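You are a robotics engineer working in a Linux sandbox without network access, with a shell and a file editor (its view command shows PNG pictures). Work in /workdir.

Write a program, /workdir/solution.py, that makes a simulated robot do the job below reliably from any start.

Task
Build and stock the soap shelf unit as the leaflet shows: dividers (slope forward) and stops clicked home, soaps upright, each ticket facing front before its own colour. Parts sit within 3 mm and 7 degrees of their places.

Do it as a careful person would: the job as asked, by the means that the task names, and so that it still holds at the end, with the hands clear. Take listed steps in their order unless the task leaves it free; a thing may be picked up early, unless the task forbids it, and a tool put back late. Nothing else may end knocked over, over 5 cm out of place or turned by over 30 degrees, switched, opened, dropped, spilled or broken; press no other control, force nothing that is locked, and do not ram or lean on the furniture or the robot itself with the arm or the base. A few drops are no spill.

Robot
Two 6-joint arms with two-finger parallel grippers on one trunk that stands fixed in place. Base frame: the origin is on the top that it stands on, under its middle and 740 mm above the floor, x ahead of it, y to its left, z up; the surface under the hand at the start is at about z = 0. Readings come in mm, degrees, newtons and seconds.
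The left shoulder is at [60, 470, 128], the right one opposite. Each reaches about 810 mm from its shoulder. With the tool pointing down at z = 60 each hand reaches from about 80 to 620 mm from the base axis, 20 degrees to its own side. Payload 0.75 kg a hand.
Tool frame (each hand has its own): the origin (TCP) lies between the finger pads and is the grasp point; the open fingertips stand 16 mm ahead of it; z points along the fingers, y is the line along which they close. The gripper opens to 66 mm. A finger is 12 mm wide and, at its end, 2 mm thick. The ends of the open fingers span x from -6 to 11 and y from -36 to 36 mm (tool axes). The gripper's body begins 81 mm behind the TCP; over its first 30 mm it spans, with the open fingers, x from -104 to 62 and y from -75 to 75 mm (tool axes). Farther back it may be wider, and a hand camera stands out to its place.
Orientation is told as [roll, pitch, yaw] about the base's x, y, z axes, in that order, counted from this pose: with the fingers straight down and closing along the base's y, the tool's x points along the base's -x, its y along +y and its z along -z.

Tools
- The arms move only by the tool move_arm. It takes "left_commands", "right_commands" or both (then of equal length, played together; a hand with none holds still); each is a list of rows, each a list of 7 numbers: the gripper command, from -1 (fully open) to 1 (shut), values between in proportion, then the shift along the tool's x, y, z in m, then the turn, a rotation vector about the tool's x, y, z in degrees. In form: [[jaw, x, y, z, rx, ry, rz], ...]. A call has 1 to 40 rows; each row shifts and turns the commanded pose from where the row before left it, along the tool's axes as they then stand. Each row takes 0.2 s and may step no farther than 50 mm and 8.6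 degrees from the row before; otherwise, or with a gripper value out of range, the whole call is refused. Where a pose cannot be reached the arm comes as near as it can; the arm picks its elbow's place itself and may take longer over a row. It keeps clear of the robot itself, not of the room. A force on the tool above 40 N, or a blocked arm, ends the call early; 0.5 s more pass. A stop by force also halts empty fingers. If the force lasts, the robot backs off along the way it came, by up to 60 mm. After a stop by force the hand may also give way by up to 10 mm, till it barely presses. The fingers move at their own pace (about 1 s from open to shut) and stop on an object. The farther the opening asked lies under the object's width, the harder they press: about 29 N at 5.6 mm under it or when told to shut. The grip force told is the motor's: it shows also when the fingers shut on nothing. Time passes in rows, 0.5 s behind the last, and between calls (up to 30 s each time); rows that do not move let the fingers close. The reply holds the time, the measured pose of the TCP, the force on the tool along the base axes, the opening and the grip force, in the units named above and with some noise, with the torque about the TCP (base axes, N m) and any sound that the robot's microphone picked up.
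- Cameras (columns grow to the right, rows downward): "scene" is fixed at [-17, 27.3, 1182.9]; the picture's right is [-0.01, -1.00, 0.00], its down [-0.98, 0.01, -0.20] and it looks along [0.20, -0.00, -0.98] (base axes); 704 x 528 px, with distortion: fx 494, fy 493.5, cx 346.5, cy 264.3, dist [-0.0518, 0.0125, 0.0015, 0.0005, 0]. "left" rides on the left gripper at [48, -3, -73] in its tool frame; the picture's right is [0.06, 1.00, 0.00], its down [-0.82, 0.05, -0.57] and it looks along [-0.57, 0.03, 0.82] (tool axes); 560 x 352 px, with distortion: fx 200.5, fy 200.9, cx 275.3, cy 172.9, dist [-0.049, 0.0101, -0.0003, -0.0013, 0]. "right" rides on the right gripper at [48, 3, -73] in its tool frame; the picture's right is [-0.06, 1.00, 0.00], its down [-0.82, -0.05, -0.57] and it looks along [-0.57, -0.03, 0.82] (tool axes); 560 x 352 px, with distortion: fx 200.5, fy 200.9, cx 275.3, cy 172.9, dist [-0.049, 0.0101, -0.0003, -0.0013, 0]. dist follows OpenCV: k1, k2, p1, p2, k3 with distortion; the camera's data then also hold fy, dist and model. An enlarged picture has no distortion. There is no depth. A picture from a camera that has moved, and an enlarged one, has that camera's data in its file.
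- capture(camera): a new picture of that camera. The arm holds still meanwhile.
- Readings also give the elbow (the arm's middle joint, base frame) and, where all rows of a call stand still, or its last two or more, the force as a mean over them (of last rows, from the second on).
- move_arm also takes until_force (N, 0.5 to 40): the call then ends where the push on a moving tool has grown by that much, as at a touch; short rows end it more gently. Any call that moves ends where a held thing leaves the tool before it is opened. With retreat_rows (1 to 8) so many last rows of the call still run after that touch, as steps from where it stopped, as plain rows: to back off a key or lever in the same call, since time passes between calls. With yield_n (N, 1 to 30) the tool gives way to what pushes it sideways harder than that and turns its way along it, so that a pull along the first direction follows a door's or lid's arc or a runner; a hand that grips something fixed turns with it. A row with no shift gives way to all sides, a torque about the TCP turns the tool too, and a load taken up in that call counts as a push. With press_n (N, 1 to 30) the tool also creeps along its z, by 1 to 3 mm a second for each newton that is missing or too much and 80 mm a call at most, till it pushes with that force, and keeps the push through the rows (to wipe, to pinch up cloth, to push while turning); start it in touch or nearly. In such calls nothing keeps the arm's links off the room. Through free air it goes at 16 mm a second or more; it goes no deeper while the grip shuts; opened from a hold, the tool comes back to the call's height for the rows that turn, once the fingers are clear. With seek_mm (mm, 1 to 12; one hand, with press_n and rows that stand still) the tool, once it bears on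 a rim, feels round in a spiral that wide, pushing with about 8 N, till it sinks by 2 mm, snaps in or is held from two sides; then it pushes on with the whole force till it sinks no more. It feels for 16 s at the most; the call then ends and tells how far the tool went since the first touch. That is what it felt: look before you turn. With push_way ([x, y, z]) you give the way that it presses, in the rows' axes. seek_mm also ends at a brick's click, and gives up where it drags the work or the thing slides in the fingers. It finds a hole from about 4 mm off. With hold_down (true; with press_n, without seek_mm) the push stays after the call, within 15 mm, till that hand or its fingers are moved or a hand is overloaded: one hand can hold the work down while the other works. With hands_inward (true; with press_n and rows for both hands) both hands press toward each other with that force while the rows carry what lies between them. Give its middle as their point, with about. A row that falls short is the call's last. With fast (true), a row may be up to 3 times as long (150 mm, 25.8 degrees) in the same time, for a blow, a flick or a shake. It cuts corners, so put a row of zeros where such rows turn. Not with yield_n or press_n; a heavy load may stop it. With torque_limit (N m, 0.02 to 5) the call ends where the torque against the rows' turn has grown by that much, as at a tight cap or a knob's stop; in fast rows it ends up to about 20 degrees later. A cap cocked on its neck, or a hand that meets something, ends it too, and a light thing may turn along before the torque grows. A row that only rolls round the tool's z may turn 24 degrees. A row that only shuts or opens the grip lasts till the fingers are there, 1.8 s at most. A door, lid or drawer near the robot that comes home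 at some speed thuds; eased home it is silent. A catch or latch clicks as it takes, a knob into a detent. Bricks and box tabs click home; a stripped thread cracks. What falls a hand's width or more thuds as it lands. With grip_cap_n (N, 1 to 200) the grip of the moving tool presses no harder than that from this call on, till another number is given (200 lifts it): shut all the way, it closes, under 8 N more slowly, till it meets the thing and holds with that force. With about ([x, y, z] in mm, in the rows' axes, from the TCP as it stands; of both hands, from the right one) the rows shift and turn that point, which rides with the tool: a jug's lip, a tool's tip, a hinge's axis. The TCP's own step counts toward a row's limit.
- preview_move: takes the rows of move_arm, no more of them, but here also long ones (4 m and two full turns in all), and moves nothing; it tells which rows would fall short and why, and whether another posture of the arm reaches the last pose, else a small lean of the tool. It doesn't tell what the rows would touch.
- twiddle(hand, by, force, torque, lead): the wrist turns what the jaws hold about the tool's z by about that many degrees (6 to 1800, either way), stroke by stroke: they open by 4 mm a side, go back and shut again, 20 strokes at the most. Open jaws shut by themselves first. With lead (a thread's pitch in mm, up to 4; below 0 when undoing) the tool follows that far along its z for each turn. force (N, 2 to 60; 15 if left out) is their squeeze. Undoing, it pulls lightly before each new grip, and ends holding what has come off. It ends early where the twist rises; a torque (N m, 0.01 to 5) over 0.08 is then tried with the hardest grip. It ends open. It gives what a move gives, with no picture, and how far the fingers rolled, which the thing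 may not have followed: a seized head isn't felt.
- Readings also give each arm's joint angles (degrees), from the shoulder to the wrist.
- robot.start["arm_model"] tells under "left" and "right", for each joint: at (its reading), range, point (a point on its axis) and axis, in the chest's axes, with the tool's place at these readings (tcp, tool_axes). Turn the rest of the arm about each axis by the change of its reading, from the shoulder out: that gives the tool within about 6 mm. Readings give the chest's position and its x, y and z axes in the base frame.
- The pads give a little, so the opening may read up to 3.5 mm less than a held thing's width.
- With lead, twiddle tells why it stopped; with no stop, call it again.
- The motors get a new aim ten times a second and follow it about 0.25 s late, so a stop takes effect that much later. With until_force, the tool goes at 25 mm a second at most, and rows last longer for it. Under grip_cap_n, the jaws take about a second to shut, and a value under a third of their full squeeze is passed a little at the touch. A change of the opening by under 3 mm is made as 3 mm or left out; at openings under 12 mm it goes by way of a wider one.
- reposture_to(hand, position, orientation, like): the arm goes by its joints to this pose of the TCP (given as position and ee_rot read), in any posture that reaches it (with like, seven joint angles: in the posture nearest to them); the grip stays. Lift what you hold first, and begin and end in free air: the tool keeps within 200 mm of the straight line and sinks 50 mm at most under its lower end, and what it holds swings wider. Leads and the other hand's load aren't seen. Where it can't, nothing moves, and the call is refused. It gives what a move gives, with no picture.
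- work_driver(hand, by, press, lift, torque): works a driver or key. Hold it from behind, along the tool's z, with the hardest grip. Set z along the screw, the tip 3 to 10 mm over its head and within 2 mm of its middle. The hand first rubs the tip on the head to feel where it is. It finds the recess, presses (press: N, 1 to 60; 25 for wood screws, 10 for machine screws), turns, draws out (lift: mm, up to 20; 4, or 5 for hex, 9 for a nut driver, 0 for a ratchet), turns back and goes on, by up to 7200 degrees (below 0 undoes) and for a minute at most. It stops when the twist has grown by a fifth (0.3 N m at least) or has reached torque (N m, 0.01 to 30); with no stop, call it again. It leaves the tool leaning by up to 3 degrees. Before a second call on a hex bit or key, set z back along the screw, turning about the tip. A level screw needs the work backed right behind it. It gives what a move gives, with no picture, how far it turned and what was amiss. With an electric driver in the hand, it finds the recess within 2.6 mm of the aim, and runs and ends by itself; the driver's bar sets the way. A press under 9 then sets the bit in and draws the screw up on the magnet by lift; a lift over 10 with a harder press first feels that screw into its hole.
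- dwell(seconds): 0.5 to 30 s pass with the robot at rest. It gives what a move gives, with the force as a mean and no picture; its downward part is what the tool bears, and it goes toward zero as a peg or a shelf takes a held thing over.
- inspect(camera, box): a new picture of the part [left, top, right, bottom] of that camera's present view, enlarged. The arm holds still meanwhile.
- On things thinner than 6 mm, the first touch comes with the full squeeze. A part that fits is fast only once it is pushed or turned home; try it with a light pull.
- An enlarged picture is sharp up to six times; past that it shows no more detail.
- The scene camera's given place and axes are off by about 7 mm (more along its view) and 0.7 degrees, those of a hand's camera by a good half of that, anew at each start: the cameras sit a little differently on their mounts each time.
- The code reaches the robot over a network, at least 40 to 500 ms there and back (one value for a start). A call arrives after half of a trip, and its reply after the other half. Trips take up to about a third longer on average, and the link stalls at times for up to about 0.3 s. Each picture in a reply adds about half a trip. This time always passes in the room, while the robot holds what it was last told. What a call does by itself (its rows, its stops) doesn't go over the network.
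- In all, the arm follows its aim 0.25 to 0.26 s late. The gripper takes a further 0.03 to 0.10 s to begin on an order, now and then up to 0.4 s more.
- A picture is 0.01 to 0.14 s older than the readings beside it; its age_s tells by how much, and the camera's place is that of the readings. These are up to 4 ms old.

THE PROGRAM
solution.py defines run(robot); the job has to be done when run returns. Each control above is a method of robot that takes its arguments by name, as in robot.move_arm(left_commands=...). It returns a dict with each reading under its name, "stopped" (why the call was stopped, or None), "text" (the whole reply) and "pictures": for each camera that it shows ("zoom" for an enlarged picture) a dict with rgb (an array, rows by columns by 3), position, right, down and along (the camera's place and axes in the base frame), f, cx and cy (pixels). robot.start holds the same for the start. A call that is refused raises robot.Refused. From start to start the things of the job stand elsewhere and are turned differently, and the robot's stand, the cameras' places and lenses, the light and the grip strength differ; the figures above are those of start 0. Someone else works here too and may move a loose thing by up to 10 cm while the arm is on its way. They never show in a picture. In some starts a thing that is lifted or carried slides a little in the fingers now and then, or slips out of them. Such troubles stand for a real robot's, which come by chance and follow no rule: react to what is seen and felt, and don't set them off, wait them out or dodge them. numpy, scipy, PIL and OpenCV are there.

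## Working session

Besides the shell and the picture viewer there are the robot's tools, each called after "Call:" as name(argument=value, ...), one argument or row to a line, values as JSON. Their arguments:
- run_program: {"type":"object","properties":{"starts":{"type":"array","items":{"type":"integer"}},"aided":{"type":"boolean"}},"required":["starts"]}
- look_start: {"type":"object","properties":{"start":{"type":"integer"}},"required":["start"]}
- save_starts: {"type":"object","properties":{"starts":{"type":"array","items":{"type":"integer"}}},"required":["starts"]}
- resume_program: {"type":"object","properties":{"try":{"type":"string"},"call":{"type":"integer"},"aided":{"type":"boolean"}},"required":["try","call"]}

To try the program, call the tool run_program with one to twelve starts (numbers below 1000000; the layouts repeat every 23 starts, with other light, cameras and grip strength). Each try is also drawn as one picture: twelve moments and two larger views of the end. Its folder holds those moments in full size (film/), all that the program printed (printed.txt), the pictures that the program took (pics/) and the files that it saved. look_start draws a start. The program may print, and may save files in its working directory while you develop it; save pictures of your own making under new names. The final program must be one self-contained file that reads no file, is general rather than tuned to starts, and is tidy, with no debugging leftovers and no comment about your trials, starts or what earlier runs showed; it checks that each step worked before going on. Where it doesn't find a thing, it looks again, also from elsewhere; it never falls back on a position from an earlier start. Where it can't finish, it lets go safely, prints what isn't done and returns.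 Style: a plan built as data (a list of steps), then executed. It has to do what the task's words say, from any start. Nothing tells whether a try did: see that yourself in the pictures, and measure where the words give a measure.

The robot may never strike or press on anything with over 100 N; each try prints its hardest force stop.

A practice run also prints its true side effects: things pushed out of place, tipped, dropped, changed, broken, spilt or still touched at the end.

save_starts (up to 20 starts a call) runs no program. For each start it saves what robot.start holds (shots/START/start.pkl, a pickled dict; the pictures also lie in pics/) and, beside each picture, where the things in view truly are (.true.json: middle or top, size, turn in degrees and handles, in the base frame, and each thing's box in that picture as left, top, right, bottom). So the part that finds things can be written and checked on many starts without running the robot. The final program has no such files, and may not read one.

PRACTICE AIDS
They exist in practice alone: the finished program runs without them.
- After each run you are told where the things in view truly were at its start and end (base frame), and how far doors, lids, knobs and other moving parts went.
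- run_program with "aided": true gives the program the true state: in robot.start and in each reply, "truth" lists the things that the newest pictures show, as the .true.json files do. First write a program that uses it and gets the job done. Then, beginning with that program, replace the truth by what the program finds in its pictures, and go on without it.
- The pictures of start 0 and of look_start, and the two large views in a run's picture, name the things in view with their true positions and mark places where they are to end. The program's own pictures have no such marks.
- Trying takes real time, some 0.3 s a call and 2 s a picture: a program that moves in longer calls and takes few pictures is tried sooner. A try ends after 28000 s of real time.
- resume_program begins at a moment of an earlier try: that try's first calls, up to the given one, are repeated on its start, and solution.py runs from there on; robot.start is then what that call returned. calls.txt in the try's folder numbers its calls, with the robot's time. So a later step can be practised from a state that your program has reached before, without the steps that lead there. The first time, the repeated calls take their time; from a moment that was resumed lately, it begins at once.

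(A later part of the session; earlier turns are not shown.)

Call:
run_program(
  starts=[37,39,40,46,47,48,49,50,51,52,53,54],
  aided=false,
)

```text
start 37: the program ran to its end; ended at 1172 s after 703 calls; force stops 0; side effects: none; picture: runs/024_start37/film.png
truly, at the start (base frame, mm): green price ticket middle [192.0, 165.0, 23.0], turned -96.0 degrees; green soap carton middle [126.0, -45.0, 42.0], turned -29.0 degrees; green soap carton middle [307.0, -457.0, 42.0], turned 32.0 degrees; pink price ticket middle [186.0, 101.0, 23.0], turned -96.0 degrees; pink soap carton middle [359.0, -377.0, 42.0], turned 105.0 degrees; pink soap carton middle [463.0, -252.0, 42.0], turned -114.0 degrees; orange price ticket middle [199.0, 229.0, 23.0], turned -96.0 degrees; orange soap carton middle [188.0, -298.0, 42.0], turned 60.0 degrees; orange soap carton middle [439.0, -171.0, 42.0], turned 145.0 degrees; divider middle [322.0, 152.0, 35.0], turned 174.0 degrees; divider middle [357.0, 148.0, 35.0], turned 174.0 degrees; divider middle [393.0, 144.0, 35.0], turned 174.0 degrees; divider middle [429.0, 141.0, 35.0], turned 174.0 degrees; front stop middle [239.0, 225.0, 23.0], turned -96.0 degrees; back stop middle [286.0, 220.0, 36.0], turned -96.0 degrees; front stop middle [232.0, 161.0, 23.0], turned -96.0 degrees
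truly, at the end (base frame, mm): green price ticket middle [226.0, -36.0, 26.0], turned -90.0 degrees; green soap carton middle [271.0, -36.0, 60.0], turned -90.0 degrees; green soap carton middle [300.0, -36.0, 60.0], turned 90.0 degrees; pink price ticket middle [226.0, -101.0, 26.0], turned -90.0 degrees; pink soap carton middle [271.0, -99.0, 60.0], turned 90.0 degrees; pink soap carton middle [299.0, -100.0, 60.0], turned 90.0 degrees; orange price ticket middle [226.0, -165.0, 26.0], turned -90.0 degrees; orange soap carton middle [298.0, -166.0, 60.0], turned 90.0 degrees; orange soap carton middle [271.0, -163.0, 60.0], turned 89.0 degrees; divider middle [292.0, -196.0, 38.0], turned -90.0 degrees; divider middle [292.0, -132.0, 38.0], turned -90.0 degrees; divider middle [292.0, -68.0, 38.0], turned -90.0 degrees; divider middle [292.0, -4.0, 38.0], turned -90.0 degrees; front stop middle [255.0, -36.0, 26.0], turned -90.0 degrees; back stop middle [323.0, -36.0, 39.0], turned -90.0 degrees; front stop middle [255.0, -100.0, 26.0], turned -90.0 degrees
The unit is built and stocked.

start 39: the program ran to its end; ended at 1220 s after 702 calls; force stops 0; side effects: none; picture: runs/024_start39/film.png
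truly, at the start (base frame, mm): green price ticket middle [198.0, 177.0, 23.0], turned -89.0 degrees; green soap carton middle [414.0, -129.0, 42.0], turned -55.0 degrees; green soap carton middle [54.0, -131.0, 42.0], turned -154.0 degrees; pink price ticket middle [199.0, 113.0, 23.0], turned -89.0 degrees; pink soap carton middle [415.0, -35.0, 42.0], turned -41.0 degrees; pink soap carton middle [179.0, -290.0, 42.0], turned -141.0 degrees; orange price ticket middle [197.0, 241.0, 23.0], turned -89.0 degrees; orange soap carton middle [270.0, -268.0, 42.0], turned 117.0 degrees; orange soap carton middle [400.0, -282.0, 42.0], turned -108.0 degrees; divider middle [328.0, 179.0, 35.0], turned -179.0 degrees; divider middle [364.0, 180.0, 35.0], turned -179.0 degrees; divider middle [400.0, 180.0, 35.0], turned -179.0 degrees; divider middle [436.0, 181.0, 35.0], turned -179.0 degrees; front stop middle [237.0, 241.0, 23.0], turned -89.0 degrees; back stop middle [284.0, 242.0, 36.0], turned -89.0 degrees; front stop middle [238.0, 177.0, 23.0], turned -89.0 degrees
truly, at the end (base frame, mm): green price ticket middle [226.0, 15.0, 26.0], turned -90.0 degrees; green soap carton middle [270.0, 15.0, 60.0], turned -90.0 degrees; green soap carton middle [298.0, 13.0, 60.0], turned -90.0 degrees; pink price ticket middle [226.0, -50.0, 26.0], turned -90.0 degrees; pink soap carton middle [298.0, -50.0, 60.0], turned -90.0 degrees; pink soap carton middle [271.0, -50.0, 60.0], turned -90.0 degrees; orange price ticket middle [226.0, -114.0, 26.0], turned -90.0 degrees; orange soap carton middle [271.0, -114.0, 60.0], turned 91.0 degrees; orange soap carton middle [299.0, -115.0, 60.0], turned -89.0 degrees; divider middle [292.0, -146.0, 38.0], turned -90.0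 degrees; divider middle [292.0, -82.0, 38.0], turned -90.0 degrees; divider middle [292.0, -18.0, 38.0], turned -90.0 degrees; divider middle [292.0, 46.0, 38.0], turned -90.0 degrees; front stop middle [255.0, 14.0, 26.0], turned -90.0 degrees; back stop middle [323.0, 14.0, 39.0], turned -90.0 degrees; front stop middle [255.0, -50.0, 26.0], turned -90.0 degrees
The unit is built and stocked.

start 40: the program ran to its end; ended at 1049 s after 666 calls; force stops 0; side effects: none; picture: runs/024_start40/film.png
truly, at the start (base frame, mm): green price ticket middle [233.0, 210.0, 23.0], turned -97.0 degrees; green soap carton middle [125.0, 35.0, 42.0], turned 126.0 degrees; green soap carton middle [138.0, -121.0, 42.0], turned -51.0 degrees; pink price ticket middle [225.0, 147.0, 23.0], turned -97.0 degrees; pink soap carton middle [426.0, -168.0, 42.0], turned 1.0 degrees; pink soap carton middle [158.0, -215.0, 42.0], turned 5.0 degrees; orange price ticket middle [241.0, 274.0, 23.0], turned -97.0 degrees; orange soap carton middle [379.0, -249.0, 42.0], turned 157.0 degrees; orange soap carton middle [425.0, -339.0, 42.0], turned -121.0 degrees; divider middle [362.0, 194.0, 35.0], turned 173.0 degrees; divider middle [398.0, 189.0, 35.0], turned 173.0 degrees; divider middle [433.0, 184.0, 35.0], turned 173.0 degrees; divider middle [469.0, 180.0, 35.0], turned 173.0 degrees; front stop middle [281.0, 268.0, 23.0], turned -97.0 degrees; back stop middle [328.0, 262.0, 36.0], turned -97.0 degrees; front stop middle [273.0, 205.0, 23.0], turned -97.0 degrees
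truly, at the end (base frame, mm): green price ticket middle [226.0, 14.0, 26.0], turned -90.0 degrees; green soap carton middle [300.0, 13.0, 60.0], turned 90.0 degrees; green soap carton middle [271.0, 14.0, 60.0], turned -90.0 degrees; pink price ticket middle [226.0, -50.0, 26.0], turned -90.0 degrees; pink soap carton middle [271.0, -50.0, 60.0], turned 89.0 degrees; pink soap carton middle [298.0, -50.0, 60.0], turned -91.0 degrees; orange price ticket middle [226.0, -114.0, 26.0], turned -90.0 degrees; orange soap carton middle [271.0, -114.0, 60.0], turned 90.0 degrees; orange soap carton middle [300.0, -115.0, 60.0], turned -90.0 degrees; divider middle [292.0, -146.0, 38.0], turned -90.0 degrees; divider middle [292.0, -82.0, 38.0], turned -90.0 degrees; divider middle [292.0, -18.0, 38.0], turned -90.0 degrees; divider middle [292.0, 46.0, 38.0], turned -90.0 degrees; front stop middle [255.0, 14.0, 26.0], turned -90.0 degrees; back stop middle [323.0, 14.0, 39.0], turned -90.0 degrees; front stop middle [255.0, -50.0, 26.0], turned -90.0 degrees
The unit is built and stocked.

start 46: the program ran to its end; ended at 2167 s after 2083 calls; force stops 18, the hardest at 40 N; side effects: none; picture: runs/024_start46/film.png
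truly, at the start (base frame, mm): green price ticket middle [132.0, 97.0, 23.0], turned -87.0 degrees; green soap carton middle [265.0, -370.0, 42.0], turned 88.0 degrees; green soap carton middle [381.0, -375.0, 42.0], turned 115.0 degrees; pink price ticket middle [136.0, 33.0, 23.0], turned -87.0 degrees; pink soap carton middle [180.0, -407.0, 42.0], turned -68.0 degrees; pink soap carton middle [413.0, -188.0, 42.0], turned -95.0 degrees; orange price ticket middle [129.0, 161.0, 23.0], turned -87.0 degrees; orange soap carton middle [292.0, -462.0, 42.0], turned 179.0 degrees; orange soap carton middle [404.0, -503.0, 42.0], turned 58.0 degrees; divider middle [262.0, 104.0, 35.0], turned -177.0 degrees; divider middle [298.0, 106.0, 35.0], turned -177.0 degrees; divider middle [334.0, 108.0, 35.0], turned -177.0 degrees; divider middle [370.0, 110.0, 35.0], turned -177.0 degrees; front stop middle [169.0, 163.0, 23.0], turned -87.0 degrees; back stop middle [216.0, 166.0, 36.0], turned -87.0 degrees; front stop middle [172.0, 99.0, 23.0], turned -87.0 degrees
truly, at the end (base frame, mm): green price ticket middle [131.0, 97.0, 23.0], turned -87.0 degrees; green soap carton middle [265.0, -370.0, 42.0], turned 88.0 degrees; green soap carton middle [381.0, -375.0, 42.0], turned 115.0 degrees; pink price ticket middle [135.0, 33.0, 23.0], turned -87.0 degrees; pink soap carton middle [180.0, -407.0, 42.0], turned -68.0 degrees; pink soap carton middle [413.0, -188.0, 42.0], turned -95.0 degrees; orange price ticket middle [128.0, 161.0, 23.0], turned -87.0 degrees; orange soap carton middle [292.0, -462.0, 42.0], turned 179.0 degrees; orange soap carton middle [404.0, -503.0, 42.0], turned 58.0 degrees; divider middle [292.0, -246.0, 38.0], turned -90.0 degrees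; divider middle [292.0, -182.0, 38.0], turned -90.0 degrees; divider middle [183.0, -47.0, 41.0], turned -89.0 degrees; divider middle [292.0, -118.0, 38.0], turned -90.0 degrees; front stop middle [168.0, 163.0, 23.0], turned -87.0 degrees; back stop middle [215.0, 166.0, 36.0], turned -87.0 degrees; front stop middle [171.0, 100.0, 23.0], turned -87.0 degrees
Stopped early: divider 4 from the right: no divider was found.
Not done: divider 4 from the right, front stop of the orange lane, front stop of the pink lane, front stop of the green lane, back stop of the orange lane, back stop of the pink lane, back stop of the green lane, orange ticket, pink ticket, green ticket, front orange soap, front green soap, front pink soap, back orange soap, back green soap, back pink soap.

start 47: the program ran to its end; ended at 790 s after 576 calls; force stops 0; side effects: none; picture: runs/024_start47/film.png
truly, at the start (base frame, mm): green price ticket middle [145.0, 276.0, 23.0], turned -99.0 degrees; green soap carton middle [372.0, -155.0, 42.0], turned -152.0 degrees; green soap carton middle [272.0, -241.0, 42.0], turned 15.0 degrees; pink price ticket middle [135.0, 213.0, 23.0], turned -99.0 degrees; pink soap carton middle [350.0, -274.0, 42.0], turned -23.0 degrees; pink soap carton middle [271.0, -327.0, 42.0], turned 103.0 degrees; orange price ticket middle [155.0, 340.0, 23.0], turned -99.0 degrees; orange soap carton middle [155.0, 89.0, 42.0], turned -106.0 degrees; orange soap carton middle [87.0, 9.0, 42.0], turned 77.0 degrees; divider middle [273.0, 257.0, 35.0], turned 171.0 degrees; divider middle [309.0, 251.0, 35.0], turned 171.0 degrees; divider middle [344.0, 246.0, 35.0], turned 171.0 degrees; divider middle [380.0, 240.0, 35.0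], turned 171.0 degrees; front stop middle [194.0, 334.0, 23.0], turned -99.0 degrees; back stop middle [241.0, 326.0, 36.0], turned -99.0 degrees; front stop middle [184.0, 270.0, 23.0], turned -99.0 degrees
truly, at the end (base frame, mm): green price ticket middle [226.0, 64.0, 26.0], turned -90.0 degrees; green soap carton middle [271.0, 64.0, 60.0], turned -90.0 degrees; green soap carton middle [300.0, 65.0, 60.0], turned 90.0 degrees; pink price ticket middle [226.0, 0.0, 26.0], turned -90.0 degrees; pink soap carton middle [271.0, 0.0, 60.0], turned 90.0 degrees; pink soap carton middle [300.0, 0.0, 60.0], turned 90.0 degrees; orange price ticket middle [226.0, -64.0, 26.0], turned -90.0 degrees; orange soap carton middle [271.0, -63.0, 60.0], turned -89.0 degrees; orange soap carton middle [300.0, -65.0, 60.0], turned 91.0 degrees; divider middle [292.0, -32.0, 38.0], turned -90.0 degrees; divider middle [292.0, -96.0, 38.0], turned -90.0 degrees; divider middle [292.0, 32.0, 38.0], turned -90.0 degrees; divider middle [292.0, 96.0, 38.0], turned -90.0 degrees; front stop middle [255.0, 64.0, 26.0], turned -90.0 degrees; front stop middle [255.0, 0.0, 26.0], turned -90.0 degrees; front stop middle [255.0, -64.0, 26.0], turned -90.0 degrees
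The unit is built and stocked.

start 48: the program ran to its end; ended at 1093 s after 715 calls; force stops 0; side effects: none; picture: runs/024_start48/film.png
truly, at the start (base frame, mm): green price ticket middle [199.0, 173.0, 23.0], turned -89.0 degrees; green soap carton middle [180.0, -264.0, 42.0], turned 80.0 degrees; green soap carton middle [374.0, -346.0, 42.0], turned -109.0 degrees; pink price ticket middle [201.0, 109.0, 23.0], turned -89.0 degrees; pink soap carton middle [84.0, -113.0, 42.0], turned 2.0 degrees; pink soap carton middle [306.0, -287.0, 42.0], turned 103.0 degrees; orange price ticket middle [197.0, 237.0, 23.0], turned -89.0 degrees; orange soap carton middle [431.0, -69.0, 42.0], turned 51.0 degrees; orange soap carton middle [331.0, -442.0, 42.0], turned 11.0 degrees; divider middle [329.0, 177.0, 35.0], turned -179.0 degrees; divider middle [365.0, 178.0, 35.0], turned -179.0 degrees; divider middle [401.0, 179.0, 35.0], turned -179.0 degrees; divider middle [437.0, 180.0, 35.0], turned -179.0 degrees; front stop middle [237.0, 238.0, 23.0], turned -89.0 degrees; back stop middle [285.0, 240.0, 36.0], turned -89.0 degrees; front stop middle [239.0, 174.0, 23.0], turned -89.0 degrees
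truly, at the end (base frame, mm): green price ticket middle [226.0, -36.0, 26.0], turned -90.0 degrees; green soap carton middle [299.0, -36.0, 60.0], turned 90.0 degrees; green soap carton middle [271.0, -35.0, 60.0], turned -90.0 degrees; pink price ticket middle [226.0, -100.0, 26.0], turned -90.0 degrees; pink soap carton middle [299.0, -100.0, 60.0], turned -90.0 degrees; pink soap carton middle [271.0, -100.0, 60.0], turned 90.0 degrees; orange price ticket middle [226.0, -164.0, 26.0], turned -90.0 degrees; orange soap carton middle [299.0, -166.0, 60.0], turned 89.0 degrees; orange soap carton middle [271.0, -163.0, 60.0], turned 90.0 degrees; divider middle [292.0, -196.0, 38.0], turned -90.0 degrees; divider middle [292.0, -132.0, 38.0], turned -90.0 degrees; divider middle [292.0, -68.0, 38.0], turned -90.0 degrees; divider middle [292.0, -4.0, 38.0], turned -90.0 degrees; front stop middle [255.0, -36.0, 26.0], turned -90.0 degrees; back stop middle [323.0, -36.0, 39.0], turned -90.0 degrees; front stop middle [255.0, -100.0, 26.0], turned -90.0 degrees
The unit is built and stocked.

start 49: the program ran to its end; ended at 1086 s after 703 calls; force stops 0; side effects: none; picture: runs/024_start49/film.png
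truly, at the start (base frame, mm): green price ticket middle [185.0, 88.0, 23.0], turned -82.0 degrees; green soap carton middle [114.0, -60.0, 42.0], turned 59.0 degrees; green soap carton middle [330.0, -350.0, 42.0], turned 93.0 degrees; pink price ticket middle [194.0, 25.0, 23.0], turned -82.0 degrees; pink soap carton middle [265.0, -414.0, 42.0], turned -32.0 degrees; pink soap carton middle [158.0, -342.0, 42.0], turned -148.0 degrees; orange price ticket middle [175.0, 152.0, 23.0], turned -82.0 degrees; orange soap carton middle [143.0, -185.0, 42.0], turned -3.0 degrees; orange soap carton middle [446.0, -287.0, 42.0], turned 53.0 degrees; divider middle [313.0, 107.0, 35.0], turned -172.0 degrees; divider middle [349.0, 112.0, 35.0], turned -172.0 degrees; divider middle [384.0, 118.0, 35.0], turned -172.0 degrees; divider middle [420.0, 123.0, 35.0], turned -172.0 degrees; front stop middle [215.0, 158.0, 23.0], turned -82.0 degrees; back stop middle [262.0, 164.0, 36.0], turned -82.0 degrees; front stop middle [224.0, 94.0, 23.0], turned -82.0 degrees
truly, at the end (base frame, mm): green price ticket middle [226.0, -87.0, 26.0], turned -90.0 degrees; green soap carton middle [299.0, -86.0, 60.0], turned 90.0 degrees; green soap carton middle [270.0, -86.0, 60.0], turned 90.0 degrees; pink price ticket middle [226.0, -150.0, 26.0], turned -90.0 degrees; pink soap carton middle [270.0, -151.0, 60.0], turned 90.0 degrees; pink soap carton middle [299.0, -151.0, 60.0], turned -90.0 degrees; orange price ticket middle [226.0, -215.0, 26.0], turned -90.0 degrees; orange soap carton middle [270.0, -214.0, 60.0], turned -90.0 degrees; orange soap carton middle [299.0, -216.0, 60.0], turned -90.0 degrees; divider middle [292.0, -246.0, 38.0], turned -90.0 degrees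; divider middle [292.0, -182.0, 38.0], turned -90.0 degrees; divider middle [292.0, -118.0, 38.0], turned -90.0 degrees; divider middle [292.0, -54.0, 38.0], turned -90.0 degrees; front stop middle [255.0, -86.0, 26.0], turned -90.0 degrees; front stop middle [255.0, -150.0, 26.0], turned -90.0 degrees; back stop middle [323.0, -150.0, 39.0], turned -90.0 degrees
The unit is built and stocked.

start 50: the program ran to its end; ended at 986 s after 670 calls; force stops 0; side effects: none; picture: runs/024_start50/film.png
truly, at the start (base frame, mm): green price ticket middle [204.0, 184.0, 23.0], turned -84.0 degrees; green soap carton middle [148.0, -48.0, 42.0], turned -72.0 degrees; green soap carton middle [242.0, -231.0, 42.0], turned -126.0 degrees; pink price ticket middle [211.0, 120.0, 23.0], turned -84.0 degrees; pink soap carton middle [51.0, -216.0, 42.0], turned -129.0 degrees; pink soap carton middle [402.0, -229.0, 42.0], turned 28.0 degrees; orange price ticket middle [197.0, 247.0, 23.0], turned -84.0 degrees; orange soap carton middle [191.0, -372.0, 42.0], turned 143.0 degrees; orange soap carton middle [426.0, -133.0, 42.0], turned 161.0 degrees; divider middle [333.0, 198.0, 35.0], turned -174.0 degrees; divider middle [369.0, 201.0, 35.0], turned -174.0 degrees; divider middle [405.0, 205.0, 35.0], turned -174.0 degrees; divider middle [441.0, 209.0, 35.0], turned -174.0 degrees; front stop middle [237.0, 252.0, 23.0], turned -84.0 degrees; back stop middle [284.0, 257.0, 36.0], turned -84.0 degrees; front stop middle [244.0, 188.0, 23.0], turned -84.0 degrees
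truly, at the end (base frame, mm): green price ticket middle [226.0, 14.0, 26.0], turned -90.0 degrees; green soap carton middle [271.0, 15.0, 60.0], turned 90.0 degrees; green soap carton middle [300.0, 14.0, 60.0], turned 90.0 degrees; pink price ticket middle [226.0, -50.0, 26.0], turned -90.0 degrees; pink soap carton middle [300.0, -50.0, 60.0], turned 90.0 degrees; pink soap carton middle [271.0, -51.0, 60.0], turned 90.0 degrees; orange price ticket middle [226.0, -114.0, 26.0], turned -90.0 degrees; orange soap carton middle [299.0, -114.0, 60.0], turned 90.0 degrees; orange soap carton middle [271.0, -114.0, 60.0], turned 90.0 degrees; divider middle [292.0, -146.0, 38.0], turned -90.0 degrees; divider middle [292.0, -82.0, 38.0], turned -90.0 degrees; divider middle [292.0, -18.0, 38.0], turned -90.0 degrees; divider middle [292.0, 46.0, 38.0], turned -90.0 degrees; front stop middle [255.0, 14.0, 26.0], turned -91.0 degrees; back stop middle [323.0, 14.0, 39.0], turned -91.0 degrees; front stop middle [255.0, -50.0, 26.0], turned -91.0 degrees
The unit is built and stocked.

start 51: the program ran to its end; ended at 1067 s after 671 calls; force stops 0; side effects: none; picture: runs/024_start51/film.png
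truly, at the start (base frame, mm): green price ticket middle [155.0, 255.0, 23.0], turned -87.0 degrees; green soap carton middle [433.0, -110.0, 42.0], turned 81.0 degrees; green soap carton middle [420.0, -193.0, 42.0], turned -174.0 degrees; pink price ticket middle [159.0, 192.0, 23.0], turned -87.0 degrees; pink soap carton middle [120.0, -11.0, 42.0], turned 113.0 degrees; pink soap carton middle [335.0, -236.0, 42.0], turned 178.0 degrees; orange price ticket middle [152.0, 319.0, 23.0], turned -87.0 degrees; orange soap carton middle [248.0, -243.0, 42.0], turned -134.0 degrees; orange soap carton middle [351.0, -376.0, 42.0], turned -130.0 degrees; divider middle [285.0, 263.0, 35.0], turned -177.0 degrees; divider middle [321.0, 265.0, 35.0], turned -177.0 degrees; divider middle [357.0, 267.0, 35.0], turned -177.0 degrees; divider middle [393.0, 269.0, 35.0], turned -177.0 degrees; front stop middle [191.0, 322.0, 23.0], turned -87.0 degrees; back stop middle [239.0, 324.0, 36.0], turned -87.0 degrees; front stop middle [195.0, 258.0, 23.0], turned -87.0 degrees
truly, at the end (base frame, mm): green price ticket middle [226.0, 64.0, 26.0], turned -90.0 degrees; green soap carton middle [299.0, 67.0, 60.0], turned -90.0 degrees; green soap carton middle [271.0, 63.0, 60.0], turned -90.0 degrees; pink price ticket middle [226.0, 1.0, 26.0], turned -90.0 degrees; pink soap carton middle [299.0, 0.0, 60.0], turned 90.0 degrees; pink soap carton middle [271.0, 1.0, 60.0], turned -90.0 degrees; orange price ticket middle [226.0, -64.0, 26.0], turned -90.0 degrees; orange soap carton middle [300.0, -65.0, 60.0], turned 90.0 degrees; orange soap carton middle [271.0, -64.0, 60.0], turned -90.0 degrees; divider middle [292.0, -96.0, 38.0], turned -90.0 degrees;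 divider middle [292.0, -32.0, 38.0], turned -90.0 degrees; divider middle [292.0, 32.0, 38.0], turned -90.0 degrees; divider middle [292.0, 96.0, 38.0], turned -90.0 degrees; front stop middle [255.0, 64.0, 26.0], turned -90.0 degrees; front stop middle [255.0, 0.0, 26.0], turned -90.0 degrees; front stop middle [255.0, -64.0, 26.0], turned -90.0 degrees
The unit is built and stocked.

start 52: the program ran to its end; ended at 1085 s after 657 calls; force stops 0; side effects: none; picture: runs/024_start52/film.png
truly, at the start (base frame, mm): green price ticket middle [190.0, 225.0, 23.0], turned -95.0 degrees; green soap carton middle [344.0, -217.0, 42.0], turned 114.0 degrees; green soap carton middle [279.0, -429.0, 42.0], turned 129.0 degrees; pink price ticket middle [185.0, 161.0, 23.0], turned -95.0 degrees; pink soap carton middle [150.0, -205.0, 42.0], turned -8.0 degrees; pink soap carton middle [470.0, -257.0, 42.0], turned 176.0 degrees; orange price ticket middle [196.0, 289.0, 23.0], turned -95.0 degrees; orange soap carton middle [91.0, -25.0, 42.0], turned 44.0 degrees; orange soap carton middle [98.0, -324.0, 42.0], turned -138.0 degrees; divider middle [320.0, 214.0, 35.0], turned 175.0 degrees; divider middle [356.0, 211.0, 35.0], turned 175.0 degrees; divider middle [392.0, 208.0, 35.0], turned 175.0 degrees; divider middle [428.0, 205.0, 35.0], turned 175.0 degrees; front stop middle [236.0, 285.0, 23.0], turned -95.0 degrees; back stop middle [283.0, 281.0, 36.0], turned -95.0 degrees; front stop middle [230.0, 222.0, 23.0], turned -95.0 degrees
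truly, at the end (base frame, mm): green price ticket middle [226.0, 14.0, 26.0], turned -90.0 degrees; green soap carton middle [271.0, 13.0, 60.0], turned 89.0 degrees; green soap carton middle [300.0, 13.0, 60.0], turned 89.0 degrees; pink price ticket middle [226.0, -50.0, 26.0], turned -90.0 degrees; pink soap carton middle [271.0, -51.0, 60.0], turned 89.0 degrees; pink soap carton middle [300.0, -50.0, 60.0], turned 89.0 degrees; orange price ticket middle [226.0, -114.0, 26.0], turned -90.0 degrees; orange soap carton middle [300.0, -112.0, 60.0], turned 90.0 degrees; orange soap carton middle [271.0, -114.0, 60.0], turned -90.0 degrees; divider middle [292.0, -18.0, 38.0], turned -90.0 degrees; divider middle [292.0, -146.0, 38.0], turned -90.0 degrees; divider middle [292.0, -82.0, 38.0], turned -90.0 degrees; divider middle [292.0, 46.0, 38.0], turned -90.0 degrees; front stop middle [255.0, 14.0, 26.0], turned -90.0 degrees; back stop middle [323.0, 14.0, 39.0], turned -90.0 degrees; front stop middle [255.0, -50.0, 26.0], turned -90.0 degrees
The unit is built and stocked.

start 53: the program ran to its end; ended at 997 s after 718 calls; force stops 0; side effects: none; picture: runs/024_start53/film.png
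truly, at the start (base frame, mm): green price ticket middle [230.0, 183.0, 23.0], turned -80.0 degrees; green soap carton middle [346.0, -313.0, 42.0], turned 122.0 degrees; green soap carton middle [279.0, -220.0, 42.0], turned -44.0 degrees; pink price ticket middle [241.0, 120.0, 23.0], turned -80.0 degrees; pink soap carton middle [449.0, 47.0, 42.0], turned -164.0 degrees; pink soap carton middle [331.0, -436.0, 42.0], turned 56.0 degrees; orange price ticket middle [219.0, 246.0, 23.0], turned -80.0 degrees; orange soap carton middle [432.0, -64.0, 42.0], turned 122.0 degrees; orange soap carton middle [427.0, -280.0, 42.0], turned -124.0 degrees; divider middle [358.0, 206.0, 35.0], turned -170.0 degrees; divider middle [393.0, 212.0, 35.0], turned -170.0 degrees; divider middle [429.0, 219.0, 35.0], turned -170.0 degrees; divider middle [464.0, 225.0, 35.0], turned -170.0 degrees; front stop middle [258.0, 253.0, 23.0], turned -80.0 degrees; back stop middle [305.0, 262.0, 36.0], turned -80.0 degrees; front stop middle [269.0, 190.0, 23.0], turned -80.0 degrees
truly, at the end (base frame, mm): green price ticket middle [226.0, 14.0, 26.0], turned -90.0 degrees; green soap carton middle [300.0, 15.0, 60.0], turned 90.0 degrees; green soap carton middle [271.0, 15.0, 60.0], turned -90.0 degrees; pink price ticket middle [226.0, -50.0, 26.0], turned -90.0 degrees; pink soap carton middle [300.0, -50.0, 60.0], turned -91.0 degrees; pink soap carton middle [271.0, -50.0, 60.0], turned 89.0 degrees; orange price ticket middle [226.0, -114.0, 26.0], turned -90.0 degrees; orange soap carton middle [271.0, -114.0, 60.0], turned 91.0 degrees; orange soap carton middle [299.0, -114.0, 60.0], turned -89.0 degrees; divider middle [292.0, -146.0, 38.0], turned -90.0 degrees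; divider middle [292.0, -82.0, 38.0], turned -90.0 degrees; divider middle [292.0, -18.0, 38.0], turned -90.0 degrees; divider middle [292.0, 46.0, 38.0], turned -90.0 degrees; front stop middle [255.0, 14.0, 26.0], turned -90.0 degrees; front stop middle [255.0, -50.0, 26.0], turned -90.0 degrees; back stop middle [323.0, -50.0, 39.0], turned -90.0 degrees
The unit is built and stocked.

start 54: the program ran to its end; ended at 1148 s after 716 calls; force stops 0; side effects: none; picture: runs/024_start54/film.png
truly, at the start (base frame, mm): green price ticket middle [158.0, 225.0, 23.0], turned -89.0 degrees; green soap carton middle [410.0, -113.0, 42.0], turned -118.0 degrees; green soap carton middle [270.0, -277.0, 42.0], turned -51.0 degrees; pink price ticket middle [159.0, 161.0, 23.0], turned -89.0 degrees; pink soap carton middle [407.0, 59.0, 42.0], turned -94.0 degrees; pink soap carton middle [390.0, -212.0, 42.0], turned 155.0 degrees; orange price ticket middle [156.0, 289.0, 23.0], turned -89.0 degrees; orange soap carton middle [114.0, 36.0, 42.0], turned -45.0 degrees; orange soap carton middle [492.0, -262.0, 42.0], turned -159.0 degrees; divider middle [288.0, 228.0, 35.0], turned -179.0 degrees; divider middle [324.0, 229.0, 35.0], turned -179.0 degrees; divider middle [360.0, 230.0, 35.0], turned -179.0 degrees; divider middle [396.0, 230.0, 35.0], turned -179.0 degrees; front stop middle [196.0, 290.0, 23.0], turned -89.0 degrees; back stop middle [244.0, 291.0, 36.0], turned -89.0 degrees; front stop middle [198.0, 226.0, 23.0], turned -89.0 degrees
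truly, at the end (base frame, mm): green price ticket middle [226.0, 14.0, 26.0], turned -90.0 degrees; green soap carton middle [300.0, 15.0, 60.0], turned -90.0 degrees; green soap carton middle [271.0, 15.0, 60.0], turned -90.0 degrees; pink price ticket middle [226.0, -49.0, 26.0], turned -90.0 degrees; pink soap carton middle [299.0, -50.0, 60.0], turned -89.0 degrees; pink soap carton middle [271.0, -50.0, 60.0], turned -90.0 degrees; orange price ticket middle [226.0, -114.0, 26.0], turned -90.0 degrees; orange soap carton middle [271.0, -114.0, 60.0], turned -90.0 degrees; orange soap carton middle [300.0, -114.0, 60.0], turned -91.0 degrees; divider middle [292.0, -18.0, 38.0], turned -90.0 degrees; divider middle [292.0, -146.0, 38.0], turned -90.0 degrees; divider middle [292.0, -82.0, 38.0], turned -90.0 degrees; divider middle [292.0, 46.0, 38.0], turned -90.0 degrees; front stop middle [255.0, -50.0, 26.0], turned -90.0 degrees; front stop middle [255.0, -114.0, 26.0], turned -90.0 degrees; back stop middle [323.0, -50.0, 39.0], turned -90.0 degrees
The unit is built and stocked.
```

```bash
cd /workdir && grep -c "TROUBLE" runs/024_*/log.txt; grep -n "STEP\|HOP\|TROUBLE\|seat\|REGRIP\|!!\|LOSE\|ONWARD\|LAY" runs/024_start46/log.txt | cut -c1-170 | head -70
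```

```text
runs/024_start37/log.txt:0
runs/024_start39/log.txt:1
runs/024_start40/log.txt:0
runs/024_start46/log.txt:23
runs/024_start47/log.txt:0
runs/024_start48/log.txt:0
runs/024_start49/log.txt:0
runs/024_start50/log.txt:0
runs/024_start51/log.txt:0
runs/024_start52/log.txt:1
runs/024_start53/log.txt:0
runs/024_start54/log.txt:0
40:  31    51 STEP divider 1 from the right
42:  32    51 HOP right rack [130.   0.] -> base [  9.1 -96. ] 4/22/16 yaw 90 3.44
63:  52    88   !! None snap []
65:  53    88   seat True (0, 0) -0.03
69:  55    92 STEP END divider 1 from the right
70:  55    92 STEP divider 2 from the right
72:  56    92 HOP right rack [166.   0.] -> base [  9.1 -32. ] 4/22/16 yaw 90 4.00
90:  73   117   REGRIP
104:  89   133   !! None snap []
106:  90   134   seat True (0, 0) -0.08
110:  92   137 STEP END divider 2 from the right
111:  92   137 STEP divider 3 from the right
113:  93   137 HOP right rack [202.   0.] -> base [ 9.1 32. ] 4/22/24 yaw 90 5.91
131: 110   162   REGRIP
149: 130   183   !! stopped in row 2 (right hand): the force on the tool passed its limit at 40 N (the readings are from after the stop); the commanded pose is now the me
151: 131   184   seat False (0, 0) 3.35
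159: 138   188   REGRIP
177: 158   209   !! stopped in row 2 (right hand): the force on the tool passed its limit at 40 N (the readings are from after the stop); the commanded pose is now the me
179: 159   210   seat False (0, 0) 3.92
187: 166   215   REGRIP
205: 186   236   !! stopped in row 2 (right hand): the force on the tool passed its limit at 40 N (the readings are from after the stop); the commanded pose is now the me
207: 187   237   seat False (0, 2) 1.86
215: 194   242   REGRIP
233: 214   263   !! stopped in row 2 (right hand): the force on the tool passed its limit at 40 N (the readings are from after the stop); the commanded pose is now the me
235: 215   264   seat False (0, -2) 1.47
243: 222   269   REGRIP
257: 238   285   seat False (1.5, 0) 6.78
265: 245   290   REGRIP
279: 261   306   seat False (-1.5, 0) 6.61
287: 268   311   REGRIP
301: 284   328   seat False (0, 4) 6.76
309: 291   333   REGRIP
323: 308   350   seat False (0, -4) 6.07
331: 315   355   REGRIP
349: 335   376   !! stopped in row 2 (right hand): the force on the tool passed its limit at 40 N (the readings are from after the stop); the commanded pose is now the me
351: 336   377   seat False (0, 0) 1.98
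354: 338   380 TROUBLE carry_out a divider does not go into its place
360: 346   390 ONWARD right -> base [ 9.1 32. ]
367: 352   403   REGRIP
381: 368   420   seat False (0, 0) 5.65
389: 375   425   REGRIP
403: 391   441   seat False (0, 0) 6.13
411: 398   446   REGRIP
425: 414   463   seat False (0, 2) 6.36
433: 421   468   REGRIP
451: 441   488   !! stopped in row 2 (right hand): the force on the tool passed its limit at 40 N (the readings are from after the stop); the commanded pose is now the me
453: 442   489   seat False (0, -2) 0.71
461: 449   494   REGRIP
475: 465   511   seat False (1.5, 0) 8.21
483: 472   515   REGRIP
497: 488   532   seat False (-1.5, 0) 6.76
505: 495   537   REGRIP
523: 516   559   !! stopped in row 2 (right hand): the force on the tool passed its limit at 40 N (the readings are from after the stop); the commanded pose is now the me
525: 517   560   seat False (0, 4) 1.01
533: 524   565   REGRIP
550: 544   586   !! stopped in row 2 (right hand): the force on the tool passed its limit at 40 N (the readings are from after the stop); the commanded pose is now the me
552: 545   587   !! stopped in row 3 (right hand): the force on the tool passed its limit at 40 N (the readings are from after the stop); the commanded pose is now the me
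554: 546   588   seat False (0, -4) -1.24
562: 553   593   REGRIP
576: 569   610   seat False (0, 0) 5.88
579: 571   612 TROUBLE carry_out a divider does not go into its place
585: 579   622 ONWARD right -> rack [130.   0.]
592: 585   637   REGRIP
606: 601   652   seat False (0, 0) 6.54
614: 608   659   REGRIP
627: 624   675   seat True (0, 0) 3.99
632: 627   678 HOP right rack [238.   0.] -> base [ 9.1 32. ] 4/22/-32 yaw -90 8.09
653: 646   708   !! None snap []
655: 647   709   seat True (0, 0) 0.25
659: 649   712 STEP END divider 3 from the right
```

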